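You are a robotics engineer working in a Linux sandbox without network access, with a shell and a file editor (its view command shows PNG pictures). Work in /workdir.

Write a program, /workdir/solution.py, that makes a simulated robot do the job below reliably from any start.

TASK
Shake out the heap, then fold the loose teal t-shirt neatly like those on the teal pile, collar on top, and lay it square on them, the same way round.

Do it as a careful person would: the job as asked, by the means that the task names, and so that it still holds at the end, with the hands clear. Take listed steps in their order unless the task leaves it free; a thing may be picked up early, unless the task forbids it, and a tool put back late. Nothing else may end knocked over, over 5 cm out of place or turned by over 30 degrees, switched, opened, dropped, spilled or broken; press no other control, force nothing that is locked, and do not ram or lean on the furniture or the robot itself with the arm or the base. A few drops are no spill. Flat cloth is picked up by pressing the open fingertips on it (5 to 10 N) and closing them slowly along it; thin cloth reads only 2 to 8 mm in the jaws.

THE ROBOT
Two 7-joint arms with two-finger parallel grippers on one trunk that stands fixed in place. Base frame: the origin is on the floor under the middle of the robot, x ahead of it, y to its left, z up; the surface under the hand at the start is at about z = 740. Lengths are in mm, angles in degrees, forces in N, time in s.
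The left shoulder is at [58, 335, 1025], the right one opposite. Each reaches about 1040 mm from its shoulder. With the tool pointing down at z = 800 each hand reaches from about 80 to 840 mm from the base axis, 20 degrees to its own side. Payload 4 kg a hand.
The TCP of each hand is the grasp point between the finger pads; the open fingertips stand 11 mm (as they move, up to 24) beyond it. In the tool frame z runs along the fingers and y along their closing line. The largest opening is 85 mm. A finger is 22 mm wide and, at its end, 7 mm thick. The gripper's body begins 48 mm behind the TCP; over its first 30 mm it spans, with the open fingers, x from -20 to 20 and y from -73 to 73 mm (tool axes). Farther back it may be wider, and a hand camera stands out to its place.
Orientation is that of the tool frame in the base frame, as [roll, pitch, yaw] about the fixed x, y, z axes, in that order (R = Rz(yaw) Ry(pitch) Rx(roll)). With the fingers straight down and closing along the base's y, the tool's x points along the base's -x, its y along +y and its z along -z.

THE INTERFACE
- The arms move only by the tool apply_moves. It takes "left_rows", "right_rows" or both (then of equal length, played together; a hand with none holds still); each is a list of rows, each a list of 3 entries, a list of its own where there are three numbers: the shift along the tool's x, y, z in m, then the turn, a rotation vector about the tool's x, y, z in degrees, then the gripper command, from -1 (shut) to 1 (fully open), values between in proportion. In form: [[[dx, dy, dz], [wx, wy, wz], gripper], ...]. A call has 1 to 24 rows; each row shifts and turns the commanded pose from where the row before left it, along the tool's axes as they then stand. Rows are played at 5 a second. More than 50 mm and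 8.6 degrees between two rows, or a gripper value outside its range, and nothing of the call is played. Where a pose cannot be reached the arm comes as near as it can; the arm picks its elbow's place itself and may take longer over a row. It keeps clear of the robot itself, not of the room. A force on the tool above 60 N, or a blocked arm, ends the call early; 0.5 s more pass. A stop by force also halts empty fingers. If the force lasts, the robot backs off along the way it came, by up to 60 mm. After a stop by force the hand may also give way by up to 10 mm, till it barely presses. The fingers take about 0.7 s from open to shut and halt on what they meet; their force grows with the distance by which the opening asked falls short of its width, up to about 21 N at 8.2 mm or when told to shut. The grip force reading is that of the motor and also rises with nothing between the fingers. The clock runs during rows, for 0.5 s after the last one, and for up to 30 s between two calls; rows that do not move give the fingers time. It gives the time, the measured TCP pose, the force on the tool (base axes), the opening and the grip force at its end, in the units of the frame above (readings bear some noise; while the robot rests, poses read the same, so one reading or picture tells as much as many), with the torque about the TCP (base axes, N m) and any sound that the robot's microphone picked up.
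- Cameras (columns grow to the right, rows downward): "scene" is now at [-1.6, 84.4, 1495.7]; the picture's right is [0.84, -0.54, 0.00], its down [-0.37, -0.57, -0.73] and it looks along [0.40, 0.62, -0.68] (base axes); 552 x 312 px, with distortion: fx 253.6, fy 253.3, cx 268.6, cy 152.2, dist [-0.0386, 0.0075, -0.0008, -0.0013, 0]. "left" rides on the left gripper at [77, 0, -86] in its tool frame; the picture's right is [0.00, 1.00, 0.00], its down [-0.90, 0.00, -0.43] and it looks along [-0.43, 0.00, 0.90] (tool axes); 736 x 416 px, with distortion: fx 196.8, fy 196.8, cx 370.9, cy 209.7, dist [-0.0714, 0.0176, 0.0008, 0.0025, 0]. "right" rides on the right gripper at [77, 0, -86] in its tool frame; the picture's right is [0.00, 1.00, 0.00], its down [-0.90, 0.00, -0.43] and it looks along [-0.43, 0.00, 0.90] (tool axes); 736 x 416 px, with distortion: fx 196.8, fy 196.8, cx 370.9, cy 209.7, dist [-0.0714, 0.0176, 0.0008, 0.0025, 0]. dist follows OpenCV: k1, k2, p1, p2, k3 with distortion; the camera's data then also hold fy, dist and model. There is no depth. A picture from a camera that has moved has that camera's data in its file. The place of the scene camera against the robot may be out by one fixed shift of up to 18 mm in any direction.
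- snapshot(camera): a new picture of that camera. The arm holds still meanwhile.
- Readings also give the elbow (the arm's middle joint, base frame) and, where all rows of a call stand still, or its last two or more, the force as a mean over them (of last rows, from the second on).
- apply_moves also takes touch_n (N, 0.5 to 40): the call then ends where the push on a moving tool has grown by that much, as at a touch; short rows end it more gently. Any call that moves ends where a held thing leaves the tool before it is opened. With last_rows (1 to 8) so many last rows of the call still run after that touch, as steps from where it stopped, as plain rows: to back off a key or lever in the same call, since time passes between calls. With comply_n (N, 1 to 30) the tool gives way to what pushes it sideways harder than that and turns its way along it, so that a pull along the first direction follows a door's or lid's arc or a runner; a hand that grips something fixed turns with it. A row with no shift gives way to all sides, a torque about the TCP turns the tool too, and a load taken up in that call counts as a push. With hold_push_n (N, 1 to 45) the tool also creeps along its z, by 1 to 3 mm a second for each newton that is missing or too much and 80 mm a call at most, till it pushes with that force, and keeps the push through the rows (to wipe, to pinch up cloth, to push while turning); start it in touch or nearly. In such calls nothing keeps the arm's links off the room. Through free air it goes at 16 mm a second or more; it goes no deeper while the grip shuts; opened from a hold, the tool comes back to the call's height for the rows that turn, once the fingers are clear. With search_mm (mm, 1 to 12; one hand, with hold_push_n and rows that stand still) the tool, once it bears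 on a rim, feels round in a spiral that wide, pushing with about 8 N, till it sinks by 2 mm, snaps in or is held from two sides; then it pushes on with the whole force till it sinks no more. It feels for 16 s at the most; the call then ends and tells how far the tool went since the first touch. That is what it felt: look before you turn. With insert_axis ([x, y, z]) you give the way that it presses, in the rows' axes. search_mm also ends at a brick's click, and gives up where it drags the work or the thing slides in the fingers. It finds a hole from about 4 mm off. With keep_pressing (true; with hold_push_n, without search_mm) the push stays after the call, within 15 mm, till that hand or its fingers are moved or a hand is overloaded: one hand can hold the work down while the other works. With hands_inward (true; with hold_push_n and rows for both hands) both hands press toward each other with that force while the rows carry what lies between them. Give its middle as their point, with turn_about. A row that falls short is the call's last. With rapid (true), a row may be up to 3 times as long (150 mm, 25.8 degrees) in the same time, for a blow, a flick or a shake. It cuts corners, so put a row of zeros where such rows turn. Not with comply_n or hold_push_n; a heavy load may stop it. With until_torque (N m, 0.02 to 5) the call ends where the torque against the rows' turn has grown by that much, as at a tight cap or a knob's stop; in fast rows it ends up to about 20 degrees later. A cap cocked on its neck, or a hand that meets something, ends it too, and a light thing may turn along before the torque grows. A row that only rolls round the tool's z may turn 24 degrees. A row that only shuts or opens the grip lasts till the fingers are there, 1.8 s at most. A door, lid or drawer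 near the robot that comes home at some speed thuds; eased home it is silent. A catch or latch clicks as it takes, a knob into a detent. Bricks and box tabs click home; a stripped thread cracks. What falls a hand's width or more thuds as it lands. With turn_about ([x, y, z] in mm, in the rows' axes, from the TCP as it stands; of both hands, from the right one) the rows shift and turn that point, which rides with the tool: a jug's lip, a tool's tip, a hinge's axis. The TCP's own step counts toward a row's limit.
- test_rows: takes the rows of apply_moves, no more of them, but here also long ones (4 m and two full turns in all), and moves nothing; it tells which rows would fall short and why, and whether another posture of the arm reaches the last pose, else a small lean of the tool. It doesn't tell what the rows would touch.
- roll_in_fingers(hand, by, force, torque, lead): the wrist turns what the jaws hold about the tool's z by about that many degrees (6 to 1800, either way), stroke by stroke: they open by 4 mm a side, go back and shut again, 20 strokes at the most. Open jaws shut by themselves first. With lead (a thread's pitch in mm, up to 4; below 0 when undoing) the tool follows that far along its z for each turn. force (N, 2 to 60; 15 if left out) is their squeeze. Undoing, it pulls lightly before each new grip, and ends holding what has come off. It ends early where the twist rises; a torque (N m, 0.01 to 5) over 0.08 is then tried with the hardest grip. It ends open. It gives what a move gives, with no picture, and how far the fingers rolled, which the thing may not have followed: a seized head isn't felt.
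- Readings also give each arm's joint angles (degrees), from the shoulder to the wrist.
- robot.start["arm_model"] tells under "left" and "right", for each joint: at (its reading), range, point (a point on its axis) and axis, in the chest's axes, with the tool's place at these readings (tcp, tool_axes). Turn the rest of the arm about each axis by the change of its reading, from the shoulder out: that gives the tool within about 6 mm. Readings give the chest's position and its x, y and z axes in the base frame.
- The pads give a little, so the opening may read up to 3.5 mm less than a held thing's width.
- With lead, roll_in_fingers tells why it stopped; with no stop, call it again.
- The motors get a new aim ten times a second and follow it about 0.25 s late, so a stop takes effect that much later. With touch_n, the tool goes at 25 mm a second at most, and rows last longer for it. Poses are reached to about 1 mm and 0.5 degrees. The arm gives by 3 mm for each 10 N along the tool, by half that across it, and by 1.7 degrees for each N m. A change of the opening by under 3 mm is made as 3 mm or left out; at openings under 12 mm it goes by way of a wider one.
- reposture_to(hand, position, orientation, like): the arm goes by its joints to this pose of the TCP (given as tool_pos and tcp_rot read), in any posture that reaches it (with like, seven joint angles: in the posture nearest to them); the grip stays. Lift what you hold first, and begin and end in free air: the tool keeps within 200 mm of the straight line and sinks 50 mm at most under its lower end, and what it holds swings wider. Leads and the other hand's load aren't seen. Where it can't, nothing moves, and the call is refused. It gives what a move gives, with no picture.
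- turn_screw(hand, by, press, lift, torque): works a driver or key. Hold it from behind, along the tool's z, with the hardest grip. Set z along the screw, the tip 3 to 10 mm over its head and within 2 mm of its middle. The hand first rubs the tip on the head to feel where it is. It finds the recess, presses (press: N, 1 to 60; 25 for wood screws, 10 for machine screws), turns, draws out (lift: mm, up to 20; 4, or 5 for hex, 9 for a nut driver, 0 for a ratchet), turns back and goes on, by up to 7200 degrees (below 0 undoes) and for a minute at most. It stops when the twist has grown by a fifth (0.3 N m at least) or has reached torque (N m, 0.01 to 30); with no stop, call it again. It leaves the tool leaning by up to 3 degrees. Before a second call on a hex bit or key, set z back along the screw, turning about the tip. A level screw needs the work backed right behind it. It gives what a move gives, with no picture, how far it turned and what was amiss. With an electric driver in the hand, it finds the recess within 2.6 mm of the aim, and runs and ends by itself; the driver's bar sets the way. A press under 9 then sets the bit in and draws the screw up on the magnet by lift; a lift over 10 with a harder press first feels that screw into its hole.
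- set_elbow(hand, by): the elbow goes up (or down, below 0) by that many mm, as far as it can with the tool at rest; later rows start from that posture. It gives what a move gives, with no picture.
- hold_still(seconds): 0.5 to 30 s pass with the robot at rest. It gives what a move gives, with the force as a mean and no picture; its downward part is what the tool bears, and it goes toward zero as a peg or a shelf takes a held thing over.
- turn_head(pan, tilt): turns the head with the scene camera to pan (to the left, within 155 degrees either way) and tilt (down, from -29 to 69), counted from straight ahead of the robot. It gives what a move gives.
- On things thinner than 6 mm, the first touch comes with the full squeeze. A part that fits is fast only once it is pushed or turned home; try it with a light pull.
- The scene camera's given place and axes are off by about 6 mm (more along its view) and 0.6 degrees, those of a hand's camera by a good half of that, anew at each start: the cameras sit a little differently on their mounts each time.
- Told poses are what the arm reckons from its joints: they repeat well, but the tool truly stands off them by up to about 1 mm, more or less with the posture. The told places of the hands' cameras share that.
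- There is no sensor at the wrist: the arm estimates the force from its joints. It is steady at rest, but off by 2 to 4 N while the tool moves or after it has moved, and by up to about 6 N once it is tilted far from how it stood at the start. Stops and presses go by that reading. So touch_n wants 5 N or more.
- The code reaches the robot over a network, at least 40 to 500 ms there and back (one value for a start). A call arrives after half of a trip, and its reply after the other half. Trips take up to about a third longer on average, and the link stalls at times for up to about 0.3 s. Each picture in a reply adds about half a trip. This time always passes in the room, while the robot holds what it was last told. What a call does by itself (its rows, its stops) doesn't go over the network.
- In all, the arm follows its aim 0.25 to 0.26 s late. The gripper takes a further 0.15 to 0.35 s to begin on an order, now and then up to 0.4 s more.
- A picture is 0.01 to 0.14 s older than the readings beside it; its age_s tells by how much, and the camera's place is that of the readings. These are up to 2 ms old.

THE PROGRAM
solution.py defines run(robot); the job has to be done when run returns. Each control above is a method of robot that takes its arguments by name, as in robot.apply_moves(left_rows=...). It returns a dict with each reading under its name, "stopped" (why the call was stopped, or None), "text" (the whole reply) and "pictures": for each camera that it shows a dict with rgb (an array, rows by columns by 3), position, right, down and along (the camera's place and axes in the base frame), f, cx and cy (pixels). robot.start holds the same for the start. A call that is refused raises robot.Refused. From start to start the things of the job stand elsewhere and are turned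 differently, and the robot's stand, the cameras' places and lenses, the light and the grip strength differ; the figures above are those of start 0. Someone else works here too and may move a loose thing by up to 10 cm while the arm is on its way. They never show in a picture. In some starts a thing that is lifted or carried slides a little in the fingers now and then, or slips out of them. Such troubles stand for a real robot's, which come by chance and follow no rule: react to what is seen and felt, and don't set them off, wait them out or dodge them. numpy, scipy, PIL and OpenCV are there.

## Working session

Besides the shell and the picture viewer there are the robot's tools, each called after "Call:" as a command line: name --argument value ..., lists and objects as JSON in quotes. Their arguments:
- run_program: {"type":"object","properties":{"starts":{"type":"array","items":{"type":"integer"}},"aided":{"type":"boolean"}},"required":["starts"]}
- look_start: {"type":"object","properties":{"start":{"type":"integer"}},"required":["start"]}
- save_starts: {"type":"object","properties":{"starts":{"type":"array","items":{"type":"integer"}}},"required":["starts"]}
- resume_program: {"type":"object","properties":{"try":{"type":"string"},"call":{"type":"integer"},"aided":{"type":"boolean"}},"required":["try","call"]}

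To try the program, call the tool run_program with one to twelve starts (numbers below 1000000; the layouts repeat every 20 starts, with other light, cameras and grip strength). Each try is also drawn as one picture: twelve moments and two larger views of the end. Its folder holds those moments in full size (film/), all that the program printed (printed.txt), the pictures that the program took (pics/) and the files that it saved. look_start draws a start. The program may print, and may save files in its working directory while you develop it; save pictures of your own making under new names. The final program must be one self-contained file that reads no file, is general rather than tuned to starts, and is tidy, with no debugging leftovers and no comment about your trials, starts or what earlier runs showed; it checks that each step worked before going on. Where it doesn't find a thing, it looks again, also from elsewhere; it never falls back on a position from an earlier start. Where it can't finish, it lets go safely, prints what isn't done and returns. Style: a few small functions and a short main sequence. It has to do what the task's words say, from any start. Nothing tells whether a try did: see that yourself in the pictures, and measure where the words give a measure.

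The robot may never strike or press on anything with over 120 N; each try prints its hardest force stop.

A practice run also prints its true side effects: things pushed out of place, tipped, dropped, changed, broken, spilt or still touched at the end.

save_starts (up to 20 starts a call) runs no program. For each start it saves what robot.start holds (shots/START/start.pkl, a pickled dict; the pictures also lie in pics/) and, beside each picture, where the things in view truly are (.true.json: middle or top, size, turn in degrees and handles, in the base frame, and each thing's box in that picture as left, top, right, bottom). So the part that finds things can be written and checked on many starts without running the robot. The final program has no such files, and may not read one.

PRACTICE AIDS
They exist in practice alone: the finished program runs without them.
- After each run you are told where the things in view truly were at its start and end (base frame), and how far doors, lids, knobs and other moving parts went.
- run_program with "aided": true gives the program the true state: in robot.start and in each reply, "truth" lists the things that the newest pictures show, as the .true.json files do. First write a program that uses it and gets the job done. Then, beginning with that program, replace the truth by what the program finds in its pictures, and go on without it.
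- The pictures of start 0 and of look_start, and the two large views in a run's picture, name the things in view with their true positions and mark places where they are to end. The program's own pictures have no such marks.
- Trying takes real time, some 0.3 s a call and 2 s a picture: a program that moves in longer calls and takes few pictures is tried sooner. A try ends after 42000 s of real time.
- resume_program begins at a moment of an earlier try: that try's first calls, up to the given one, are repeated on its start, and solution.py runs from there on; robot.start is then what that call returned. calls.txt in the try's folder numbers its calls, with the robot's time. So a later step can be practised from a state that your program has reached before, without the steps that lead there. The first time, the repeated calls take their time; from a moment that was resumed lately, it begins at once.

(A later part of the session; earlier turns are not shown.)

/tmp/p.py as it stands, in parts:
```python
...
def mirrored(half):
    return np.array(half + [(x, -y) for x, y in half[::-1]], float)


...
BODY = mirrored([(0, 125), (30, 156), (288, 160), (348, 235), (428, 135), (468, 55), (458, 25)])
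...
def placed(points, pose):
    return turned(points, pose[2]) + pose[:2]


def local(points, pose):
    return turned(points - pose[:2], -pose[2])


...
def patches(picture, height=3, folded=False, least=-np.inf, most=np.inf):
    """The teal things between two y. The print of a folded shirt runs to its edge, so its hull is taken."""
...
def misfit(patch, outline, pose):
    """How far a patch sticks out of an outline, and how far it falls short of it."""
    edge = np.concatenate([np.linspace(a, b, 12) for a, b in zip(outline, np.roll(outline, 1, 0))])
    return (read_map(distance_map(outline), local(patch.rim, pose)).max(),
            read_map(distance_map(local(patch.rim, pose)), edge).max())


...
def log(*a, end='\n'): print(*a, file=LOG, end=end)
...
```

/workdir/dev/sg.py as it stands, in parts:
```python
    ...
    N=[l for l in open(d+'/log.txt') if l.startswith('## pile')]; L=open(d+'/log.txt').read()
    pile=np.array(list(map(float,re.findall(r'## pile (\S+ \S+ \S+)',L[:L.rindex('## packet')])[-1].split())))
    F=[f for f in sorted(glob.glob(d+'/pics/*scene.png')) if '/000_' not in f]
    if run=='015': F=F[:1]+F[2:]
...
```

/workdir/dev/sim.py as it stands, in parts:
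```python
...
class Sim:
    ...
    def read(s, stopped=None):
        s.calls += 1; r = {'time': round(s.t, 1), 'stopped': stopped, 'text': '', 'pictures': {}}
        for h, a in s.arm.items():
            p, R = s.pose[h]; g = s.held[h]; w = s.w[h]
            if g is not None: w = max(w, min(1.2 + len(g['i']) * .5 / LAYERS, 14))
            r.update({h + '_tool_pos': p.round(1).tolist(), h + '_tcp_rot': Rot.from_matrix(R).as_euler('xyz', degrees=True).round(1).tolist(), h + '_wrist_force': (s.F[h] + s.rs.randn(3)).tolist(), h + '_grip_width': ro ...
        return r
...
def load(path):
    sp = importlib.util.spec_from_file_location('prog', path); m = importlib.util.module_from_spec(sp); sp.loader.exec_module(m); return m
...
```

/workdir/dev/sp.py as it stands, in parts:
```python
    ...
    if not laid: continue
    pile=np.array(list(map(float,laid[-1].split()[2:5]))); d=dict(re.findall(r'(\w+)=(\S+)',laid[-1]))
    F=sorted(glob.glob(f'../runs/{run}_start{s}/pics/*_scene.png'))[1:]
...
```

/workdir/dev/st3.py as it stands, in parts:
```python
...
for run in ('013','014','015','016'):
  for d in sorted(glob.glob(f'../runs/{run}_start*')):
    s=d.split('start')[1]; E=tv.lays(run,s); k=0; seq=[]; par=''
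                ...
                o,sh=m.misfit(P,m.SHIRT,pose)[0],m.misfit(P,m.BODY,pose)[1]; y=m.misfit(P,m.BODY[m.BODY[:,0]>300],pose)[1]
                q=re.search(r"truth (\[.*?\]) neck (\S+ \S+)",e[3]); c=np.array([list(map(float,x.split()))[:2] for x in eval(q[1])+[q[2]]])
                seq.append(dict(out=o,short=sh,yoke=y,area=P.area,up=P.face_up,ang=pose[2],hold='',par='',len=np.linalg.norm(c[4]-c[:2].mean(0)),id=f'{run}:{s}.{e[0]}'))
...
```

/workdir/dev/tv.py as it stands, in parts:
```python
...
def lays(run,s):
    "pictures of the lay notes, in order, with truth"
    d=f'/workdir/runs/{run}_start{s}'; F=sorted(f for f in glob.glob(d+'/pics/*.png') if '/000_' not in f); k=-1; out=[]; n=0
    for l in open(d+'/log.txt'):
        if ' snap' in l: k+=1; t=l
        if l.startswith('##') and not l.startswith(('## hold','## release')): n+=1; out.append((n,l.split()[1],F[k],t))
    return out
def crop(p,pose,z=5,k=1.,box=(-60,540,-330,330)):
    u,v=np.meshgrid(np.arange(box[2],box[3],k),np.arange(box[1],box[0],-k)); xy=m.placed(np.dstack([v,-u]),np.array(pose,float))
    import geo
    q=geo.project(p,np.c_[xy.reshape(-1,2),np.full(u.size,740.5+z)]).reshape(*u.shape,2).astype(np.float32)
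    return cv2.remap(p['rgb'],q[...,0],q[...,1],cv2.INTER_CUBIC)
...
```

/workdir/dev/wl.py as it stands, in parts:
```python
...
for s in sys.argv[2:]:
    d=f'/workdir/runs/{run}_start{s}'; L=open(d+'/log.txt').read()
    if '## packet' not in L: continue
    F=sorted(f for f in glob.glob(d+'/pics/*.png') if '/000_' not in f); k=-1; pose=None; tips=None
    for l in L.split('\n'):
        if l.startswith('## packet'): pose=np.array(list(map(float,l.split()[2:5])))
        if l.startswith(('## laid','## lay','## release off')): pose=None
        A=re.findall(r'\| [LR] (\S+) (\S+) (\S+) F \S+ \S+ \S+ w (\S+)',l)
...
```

View /tmp/a.jpg

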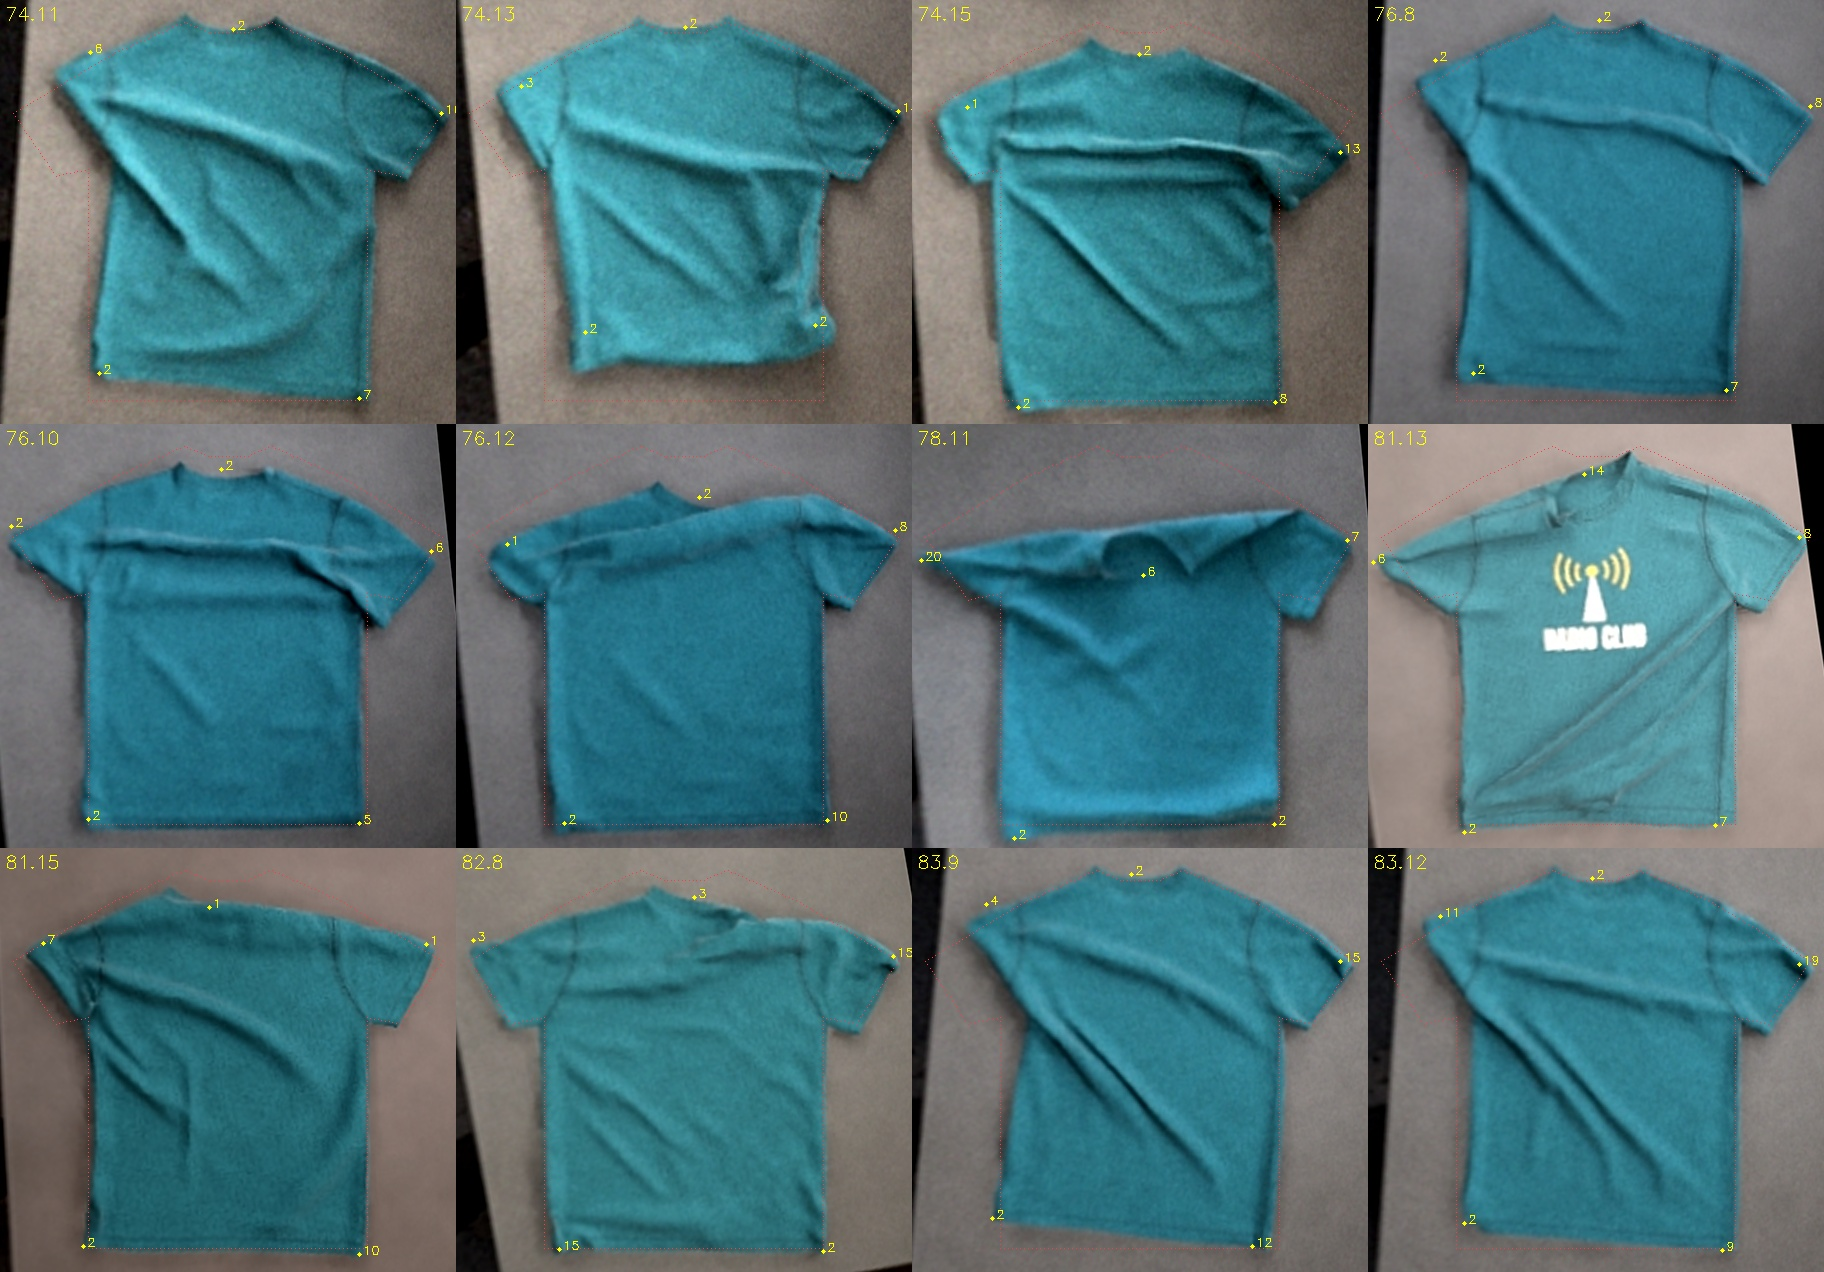

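```bash
cd /workdir; ls runs/017_start72/film; for s in 72 73 75 77 79 82 83; do grep snap runs/017_start$s/log.txt | tail -n 2 | grep -o 'top [0-9.]*' | tr '\n' ' '; echo; done; python -c "
from PIL import Image
print(Image.open('runs/017_start72/film.png').size)"; cat dev/ev.py | head -20
```

```text
00_0s.png
01_20s.png
02_46s.png
03_66s.png
04_86s.png
05_112s.png
06_135s.png
07_171s.png
08_203s.png
09_241s.png
10_284s.png
11_312s.png
top 818.0 top 818.0 
top 821.0 top 821.0 
top 825.0 top 825.0 
top 818.0 top 818.0 
top 815.0 top 815.0 
top 816.0 top 818.0 
top 817.0 top 817.0 
(1280, 1000)
from dv import *
from numpy.linalg import norm
T=[]; ok=0; n=0
for d in D:
    p=P(d)
    if p.area<100000: continue
    best=max(((*m.fit(p,m.SHIRT*[k,1]),k) for k in (1,.9,.8)),key=lambda r:r[1]); pose,sc,k=best
    picks=[p.corner(m.placed((x*k,y),pose),m.turned(o,pose[2])) for x,y,o in ((0,174,(-1,1)),(0,-174,(-1,-1)),(358,268,(0,1)),(358,-268,(0,-1)))]
    c=d['c'][:,:2]; e=[int(norm(c[2*(i//2):2*(i//2)+2]-q,axis=1).min()) for i,q in enumerate(picks)]; n+=1
    if max(e)>45 or p.area<125000:
        t=tile(d,None,picks,'%.2f %dk %.1f'%(sc,p.area/1000,k),.68); cv2.putText(t,str(e),(2,175),0,.36,(255,255,255)); T.append(t)
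    else: ok+=1; print('%.2f'%sc,end=' ')
print(ok,n); sheet(T,10)
```

View /workdir/runs/017_start77/film.png

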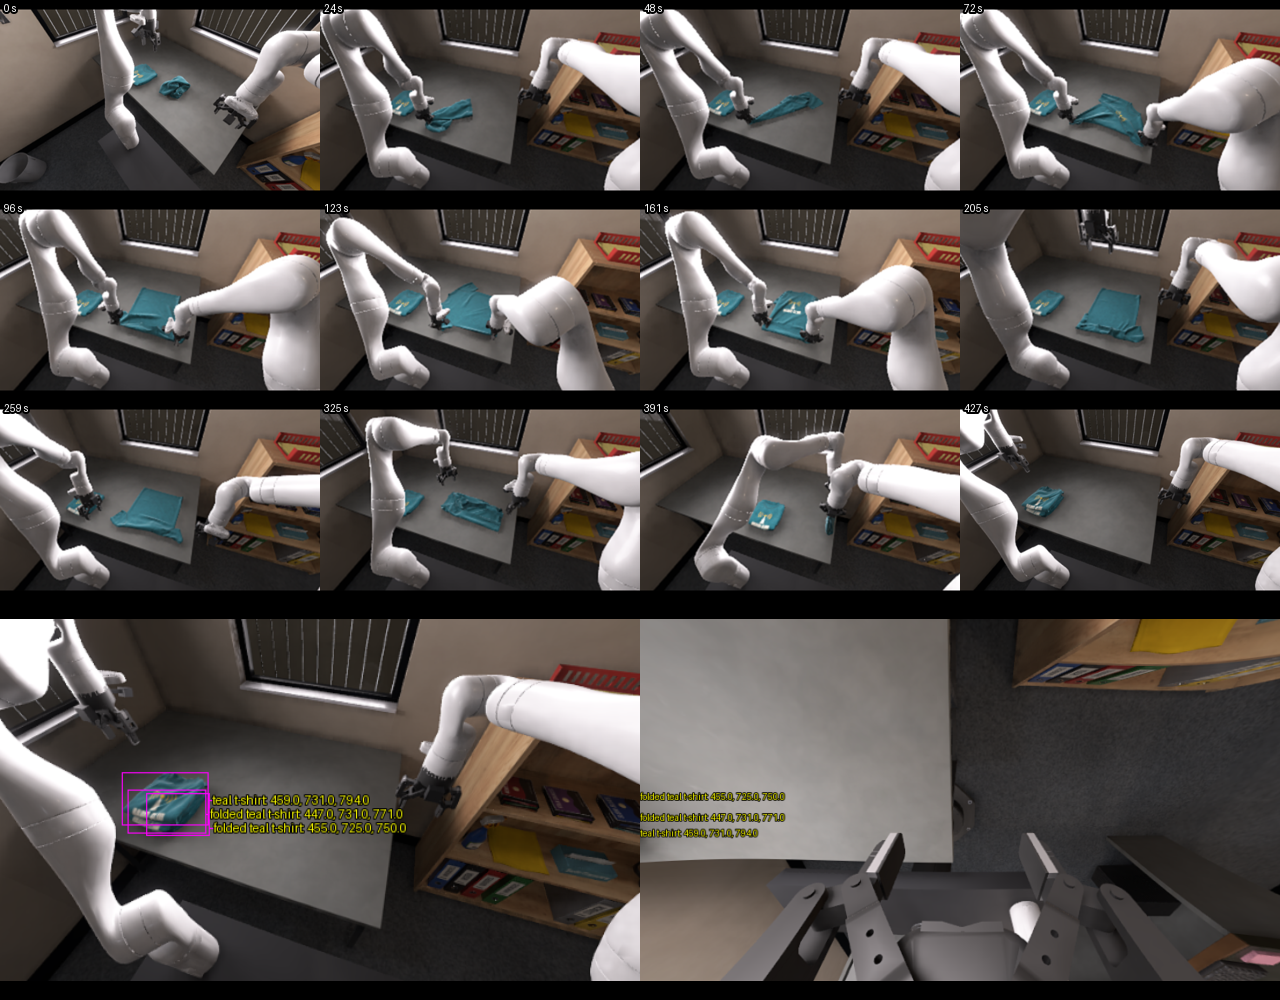

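```bash
cd /workdir/dev; cat > me.py <<'E'
# me.py RUN starts : pile before / after in the true frame of the top pile shirt
import sys,re,tv,cv2,numpy as np
m=tv.m; run=sys.argv[1]; R=[]; K=.85; box=(-165,165,-145,145)
for s in sys.argv[2:]:
    L=tv.lays(run,s); P=[e for e in L if e[1]=='pile']; laid=[e for e in L if e[1]=='laid'][-1]
    for e,z in (([p for p in P if p[0]<laid[0]][-1],34),(laid,52),(P[-1],52)):
        q=[list(map(float,x)) for x in re.findall(r'pile (\S+) (\S+) (\S+) (\S+)',e[3])]; q.sort(key=lambda v:-v[2])
        pose=np.array([q[0][0],q[0][1],q[0][3]]); im=tv.crop(tv.load(e[2]),pose,z,K,box); im=np.clip(im*(122/np.median(im[im.min(2)>20])),0,255).astype(np.uint8)
        px=lambda p:np.int32(np.c_[-box[2]-p[:,1],box[1]-p[:,0]]/K)
        O=m.mirrored([(-122,107.5),(122,107.5)])
        for k,col in ((0,(255,60,60)),(1,(255,255,0))):
            o=m.local(m.placed(O,np.array([q[k][0],q[k][1],q[k][3]])),pose)
            for a,b in zip(o,np.roll(o,1,0)):
                for p in px(np.linspace(a,b,80 if k==0 else 30)): im[p[1]%im.shape[0],p[0]%im.shape[1]]=col
        t=re.search(r"truth (\[.*?\]) neck (\S+ \S+)",e[3])
        if t and z>40:
            c=m.local(np.array([list(map(float,x.split()))[:2] for x in eval(t[1])+[t[2]]]),pose)
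            for i,p in enumerate(px(c)): cv2.circle(im,tuple(map(int,p)),2,[(255,160,0),(255,0,255),(255,255,255)][i//2],-1)
            if e is P[-1]: print(s,'hem',c[:2].round().tolist(),'neck',c[4].round(),'lower shirt',m.local(np.array(q[1][:2]),pose).round())
        cv2.putText(im,'%s %s'%(s,e[1]),(3,14),0,.5,(255,255,0)); R.append(im)
R=[r for i,r in enumerate(R) if i%3!=1 or len(sys.argv)<6]
R+=[R[0]*0]*(-len(R)%5 if len(R)%6 else 0); n=5 if len(R)%6 else 6; cv2.imwrite('/tmp/a.jpg',np.vstack([np.hstack(R[i:i+n]) for i in range(0,len(R),n)])[...,::-1],[1,92])
E
python me.py 017 72 73 75 77 79 82 83
```

```text
72 hem [[124.0, 39.0], [145.0, -32.0]] neck [127.  -5.] lower shirt [13. -1.]
73 hem [[142.0, 49.0], [130.0, -16.0]] neck [109.  -9.] lower shirt [ 10. -10.]
75 hem [[139.0, 40.0], [134.0, -46.0]] neck [120.  -6.] lower shirt [11. -2.]
77 hem [[114.0, 49.0], [138.0, -16.0]] neck [118.  -1.] lower shirt [ 8. -6.]
79 hem [[144.0, 77.0], [147.0, -31.0]] neck [121.  -6.] lower shirt [ 9. -5.]
82 hem [[137.0, 93.0], [133.0, -11.0]] neck [122.   8.] lower shirt [12. -4.]
83 hem [[142.0, 40.0], [142.0, -49.0]] neck [120. -24.] lower shirt [ 9. -8.]
```

View /tmp/a.jpg

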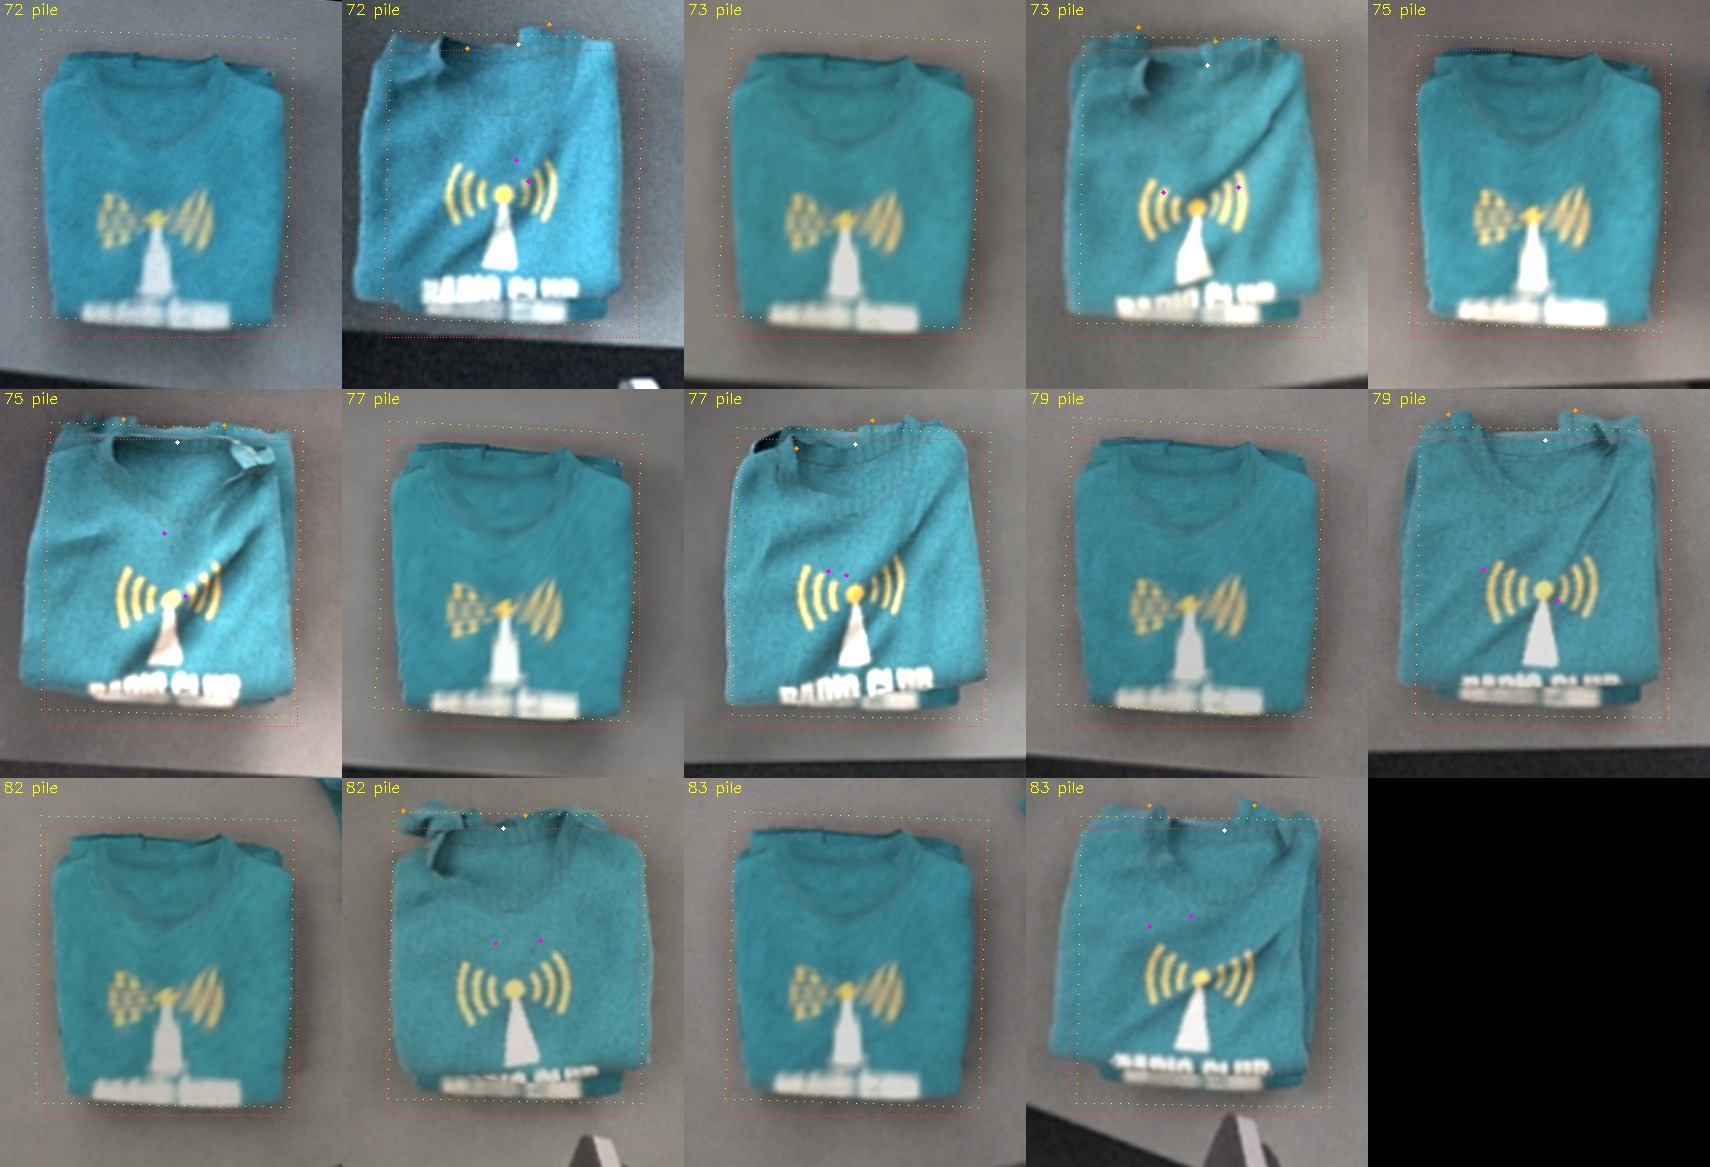

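```bash
cd /workdir/dev; cat > sc.py <<'E'
# sc.py run:s .. : head pictures on the pile (first lay, last before release) and the laid view
import sys,re,glob,cv2,numpy as np,tv
m=tv.m; R=[]
for a in sys.argv[1:]:
    run,s=a.split(':'); d=f'/workdir/runs/{run}_start{s}'; L=open(d+'/log.txt').read()
    pile=np.array(list(map(float,re.findall(r'## pile (\S+ \S+ \S+)',L[:L.rindex('## packet')])[-1].split())))
    F=[f for f in sorted(glob.glob(d+'/pics/*scene.png')) if '/000_' not in f]
    laid=[e for e in tv.lays(run,s) if e[1]=='laid'][-1][2]
    for f in (F[1],F[-1],laid):
        im=tv.crop(tv.load(f),pile,62 if 'scene' in f else 52,1.05,(-165,175,-150,150)); im=np.clip(im*(125/np.median(im[...,1][im.min(2)>10])),0,255).astype(np.uint8)
        cv2.putText(im,a,(3,14),0,.5,(255,255,0)); R.append(im)
R+=[R[0]*0]*(-len(R)%6); cv2.imwrite('/tmp/a.jpg',np.vstack([np.hstack(R[i:i+6]) for i in range(0,len(R),6)])[...,::-1],[1,92])
E
python sc.py 016:60 016:63 016:69 017:72 017:73 017:75 017:77 017:79 017:82 017:83; grep -n -A22 'def put_on_pile' main_r016.py; grep -n -A14 'def pinch_in_turn' main_r016.py
```

```text
805:def put_on_pile(arms, packet, pile):
806-    """Lifts the folded shirt by its open end and lays it on the pile, turned over; tells whether it got there."""
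807-    due, places = sight_print(arms, pile, PILE_HEIGHT) + (12, -4), (-74, 74)
808-    patch, pose = find_packet(arms, packet, pile) or (None, None)
809-    if not patch or not pinch_layers(arms, pinch_in_turn, pose, 1, [patch.ends(pose, 1, places).mean()] * 2, places, 47, 8, 4.25):
810-        return False
811-    peek('left', 'right')
812-    held = local(arms.tips()[:, :2], pose) + [(0, -STRETCH), (0, STRETCH)]
813-    hang, span = held[:, 0].mean() - local(patch.rim, pose)[:, 0].min(), norm(held[0] - held[1])
814-    lift = [laid_out(held - (hang * (1 - np.cos(a)), 0), pose, 25 + hang * np.sin(a)) for a in np.radians([20, 45, 70, 90])]
815-    if carry(arms, lift, step=45) and lay_on_pile(arms, pile, hang, span, due):
816-        let_go(arms, HANDS, turned((1, 0), pile[2]))
817-        return True
818-    carry(arms, [arms.tips() * (1, 1, 0) + (0, 0, 400), *(bar(560, 40, -40, height, span) for height in (400, 40))])
819-    let_go(arms)
820-    return False
821-
822-
823-def lies_neatly(arms, pile):
824-    """Whether the shirt lies on the pile with its edges on the pile's and its print in the middle."""
825-    patch = look_closely(arms, pile, PILE_HEIGHT + 14)
826-    if patch is None or not patch.face_up:
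827-        return False
442:def pinch_in_turn(arms, edges, yaws, opening, depth, dip, force, least):
443-    """As pinch, for edges close together: the right hand pinches more upright, then leans aside for the left one."""
444-    stance, (yaw, lean) = square_on(edges, yaws)[0].values()
445-    left = nip('left', *edges[0], *stance, opening, depth, dip)
446-    right, aside = (nip('right', *edges[1], yaw, lean * share, opening, depth, dip) for share in (UPRIGHT, 1))
447-    arms.reach({'left': [shifted(left[0], (0, 110), 170)], 'right': [clear_of('right', right[0])]})
448-    if not gather(arms, {'right': right}, force):
449-        return False
450-    arms.reach({'right': [shifted(arms.aim['right'], up=8), aside[1]]}, step=25)
451-    gather(arms, {'left': left}, force)
452-    return lift_edges(arms, edges, least)
453-
454-
455-def pinch_layers(arms, how, pose, way, ends, places, depth, dip, least):
456-    """Pinches all layers at the hem end (way -1) or the collar end (1); deeper if the first pinch is too thin."""
```

View /tmp/a.jpg

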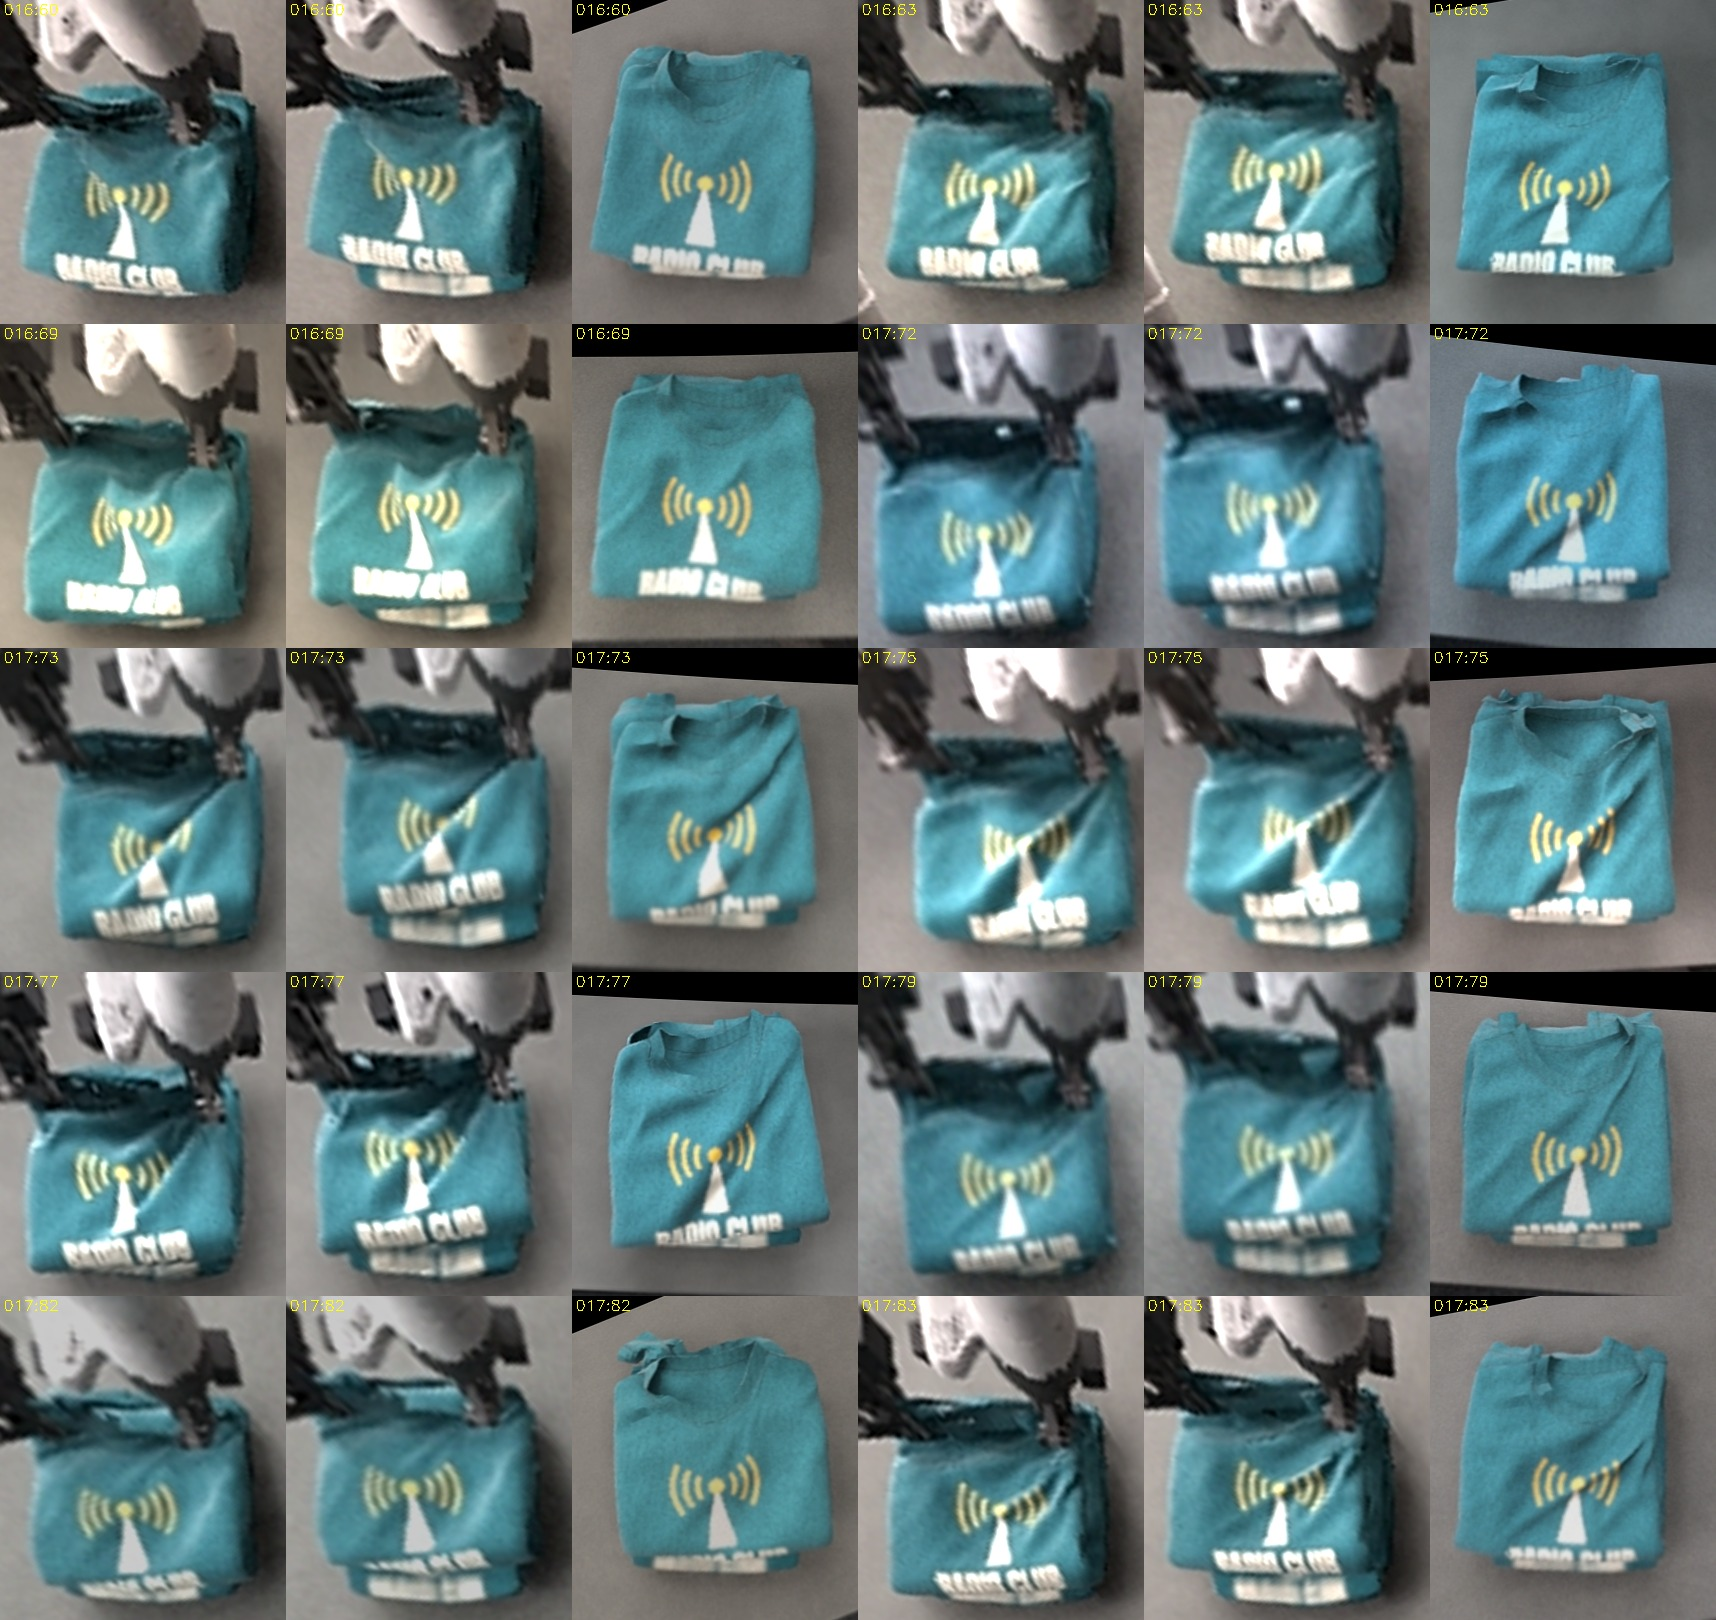

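```bash
cd /workdir/dev; cat > sv.py <<'E'
# sv.py RUN.. : the sleeve and hem corner before each side lay, with pinch point and true corners, sorted by outcome
import sys,re,glob,cv2,numpy as np,tv
m=tv.m; T=[]
for run in sys.argv[1:]:
  for d in sorted(glob.glob(f'../runs/{run}_start*')):
    s=d.split('start')[1]; E=tv.lays(run,s); k=0; prev=None; hold=None; last=''
    for l in open(d+'/log.txt'):
        if l.startswith('## hold'):
            before=last; last=l.split()[2]; hold=None
            if last=='side' and before in('top','hem'): hold=(prev,np.array([list(map(float,x.split())) for x in eval(re.search(r'\[.*\]',l)[0])]),before)
        elif l.startswith('##') and not l.startswith('## release'):
            e=E[k]; k+=1
            if e[1]!='lay': hold=None; continue
            pose=np.array(list(map(float,l.split()[2:5]))); v=dict(re.findall(r'(\w+)=(\S+)',l))
            tr=lambda e:np.array([list(map(float,x.split()))[:2] for x in eval(re.search(r"truth (\[.*?\])",e[3])[1])])
            if hold:
                (pe,pp),pins,before=hold; c=tr(pe); tip=c[2+np.argmin(np.linalg.norm(c[2:]-pins[0],axis=1))]; hem=c[np.argmin(np.linalg.norm(c[:2]-pins[1],axis=1))]
                side=np.sign(m.local(pins[0],pp)[1]); box=(230,450,110,330) if side<0 else (230,450,-330,-110)
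                im=tv.crop(tv.load(pe[2]),pp,4,1.1,box); im=np.clip(im*(125/np.median(im[...,1])),0,255).astype(np.uint8)
                px=lambda q:tuple(map(int,np.array([-box[2]-q[1],box[1]-q[0]])/1.1))
                cv2.circle(im,px(m.local(tip,pp)),3,(255,0,255),-1); cv2.circle(im,px(m.local(pins[0],pp)),6,(255,255,0),1)
                if side>0: im=np.ascontiguousarray(im[:,::-1])
                P=max(m.patches(tv.load(e[2]),3,most=520),key=lambda q:q.area); sh=m.misfit(P,m.BODY,pose)[1]; yk=m.misfit(P,m.BODY[m.BODY[:,0]>300],pose)[1]
                dt=(m.local(pins[0],pp)-m.local(tip,pp))*(1,side); dh=(m.local(pins[1],pp)-m.local(hem,pp))*(1,side)
                cv2.putText(im,'%s.%d %s %d/%d'%(s,e[0],before,sh,yk),(2,13),0,.45,(255,255,0)); cv2.putText(im,'%d %d | %d %d | %d'%(*dt,*dh,np.linalg.norm(pins[0]-pins[1])),(2,195),0,.42,(255,255,255))
                T.append((yk if yk>=20 else -sh,im)); hold=None
            prev=(e,pose)
R=[t[1] for t in sorted(T,key=lambda t:t[0])]; R+=[R[0]*0]*(-len(R)%9); cv2.imwrite('/tmp/a.jpg',np.vstack([np.hstack(R[i:i+9]) for i in range(0,len(R),9)])[...,::-1],[1,92])
E
python sv.py 015 016 017
```

```text
(no output)
```

View /tmp/a.jpg

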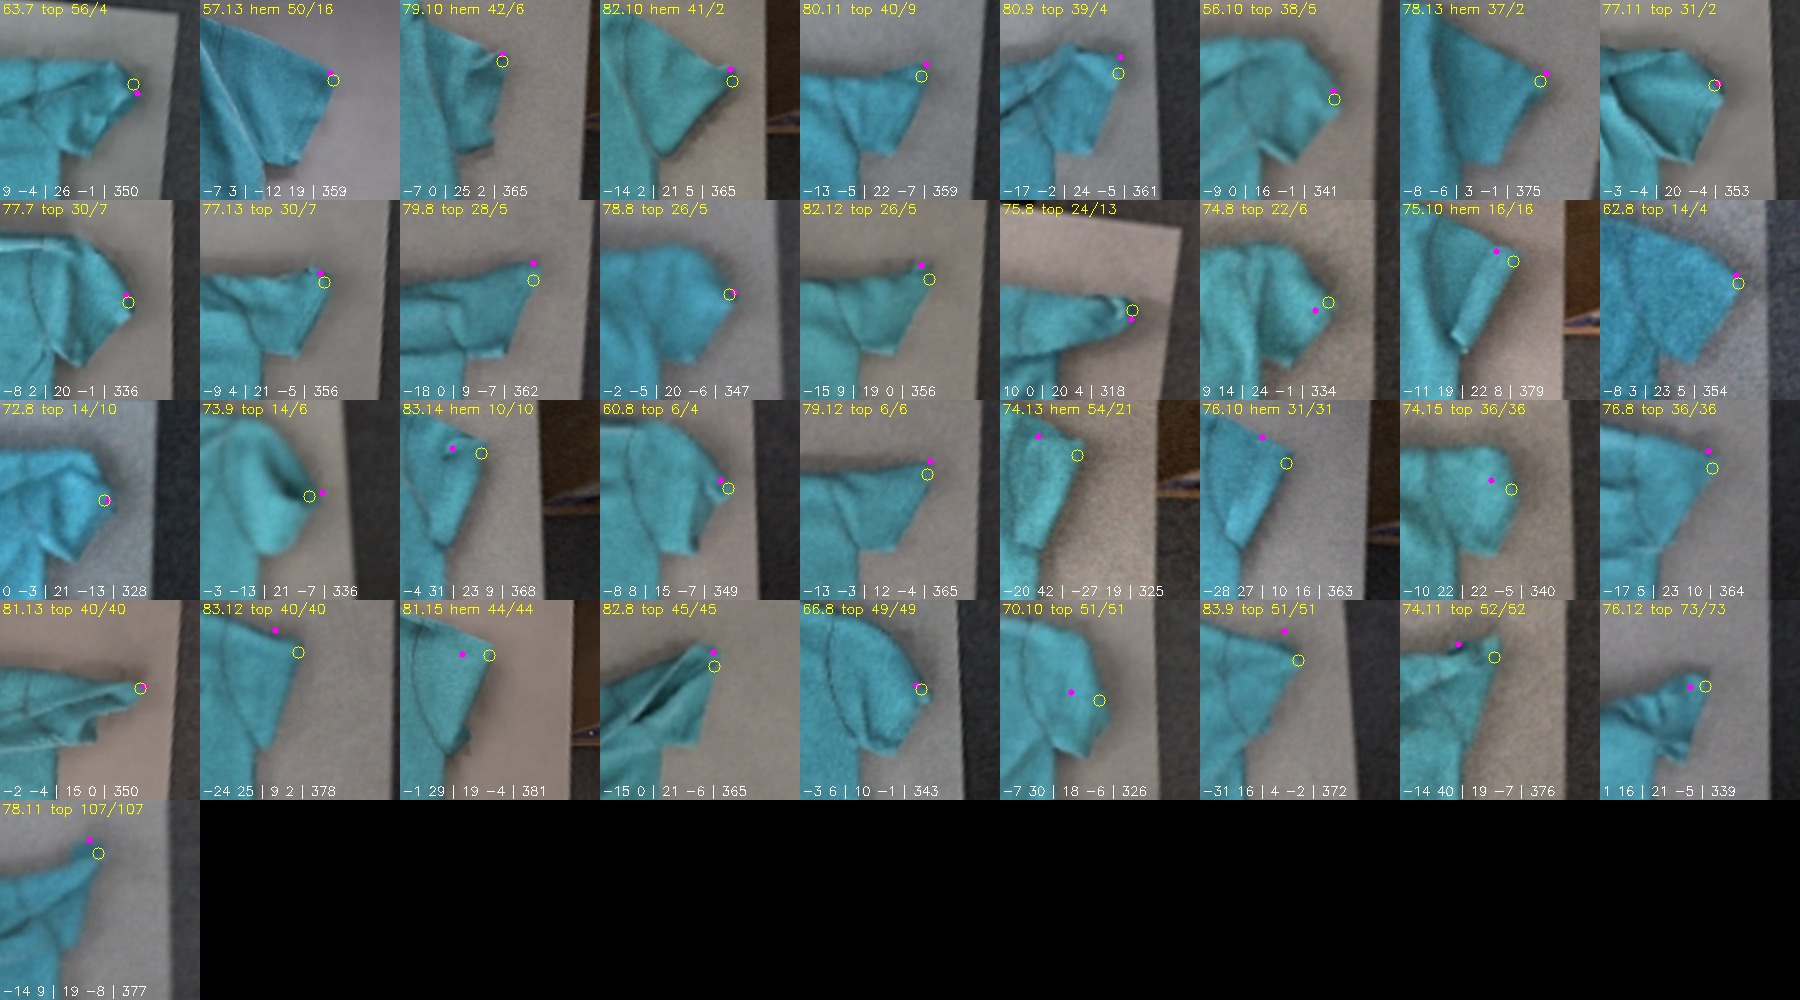

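```bash
cd /workdir/dev; cat > dr.py <<'E'
# dr.py RUN starts : left camera at the first lift step, on the table plane, in the packet frame
import sys,re,glob,cv2,numpy as np,tv
m=tv.m; R=[]; run=sys.argv[1]
for s in sys.argv[2:]:
    d=f'/workdir/runs/{run}_start{s}'; F=sorted(f for f in glob.glob(d+'/pics/*.png') if '/000_' not in f); k=-1
    for l in open(d+'/log.txt'):
        if ' snap' in l: k+=1
        if l.startswith('## packet'): pose=np.array(list(map(float,l.split()[2:5])))
        q=re.findall(r'\| [LR] (-?\d+) (-?\d+)',l)
        if len(q)==2: tips=np.array(q,float)
        if l.startswith('## release dropped'):
            p=tv.load(F[k]); box=(-40,200,-130,260); im=tv.crop(p,pose,5,1.05,box); im=np.clip(im*(125/np.median(im[...,1])),0,255).astype(np.uint8)
            px=lambda q:np.int32(np.c_[-box[2]-q[:,1],box[1]-q[:,0]]/1.05)
            im=np.ascontiguousarray(tv.crop(p,pose,5,1.05,(-40,200,-260,130))); im=np.clip(im*(125/np.median(im[...,1])),0,255).astype(np.uint8)
            px=lambda q:np.int32(np.c_[260-q[:,1],200-q[:,0]]/1.05)
            t=m.local(tips,pose)
            for x in (t[0,0]+20,m.LENGTH/2+15): im[int((200-x)/1.05),::3]=255,255,0
            for y in (-104,-30,104): im[::3,int((260-y)/1.05)]=255,255,0
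            for q in px(t): cv2.circle(im,tuple(map(int,q)),3,(255,0,0),-1)
            cv2.putText(im,s,(3,14),0,.5,(255,255,0)); R.append(im)
R+=[R[0]*0]*(-len(R)%5); cv2.imwrite('/tmp/a.jpg',np.vstack([np.hstack(R[i:i+5]) for i in range(0,len(R),5)])[...,::-1],[1,92])
E
python dr.py 017 78 74 72 73 75 77 79 82 83
```

```text
(no output)
```

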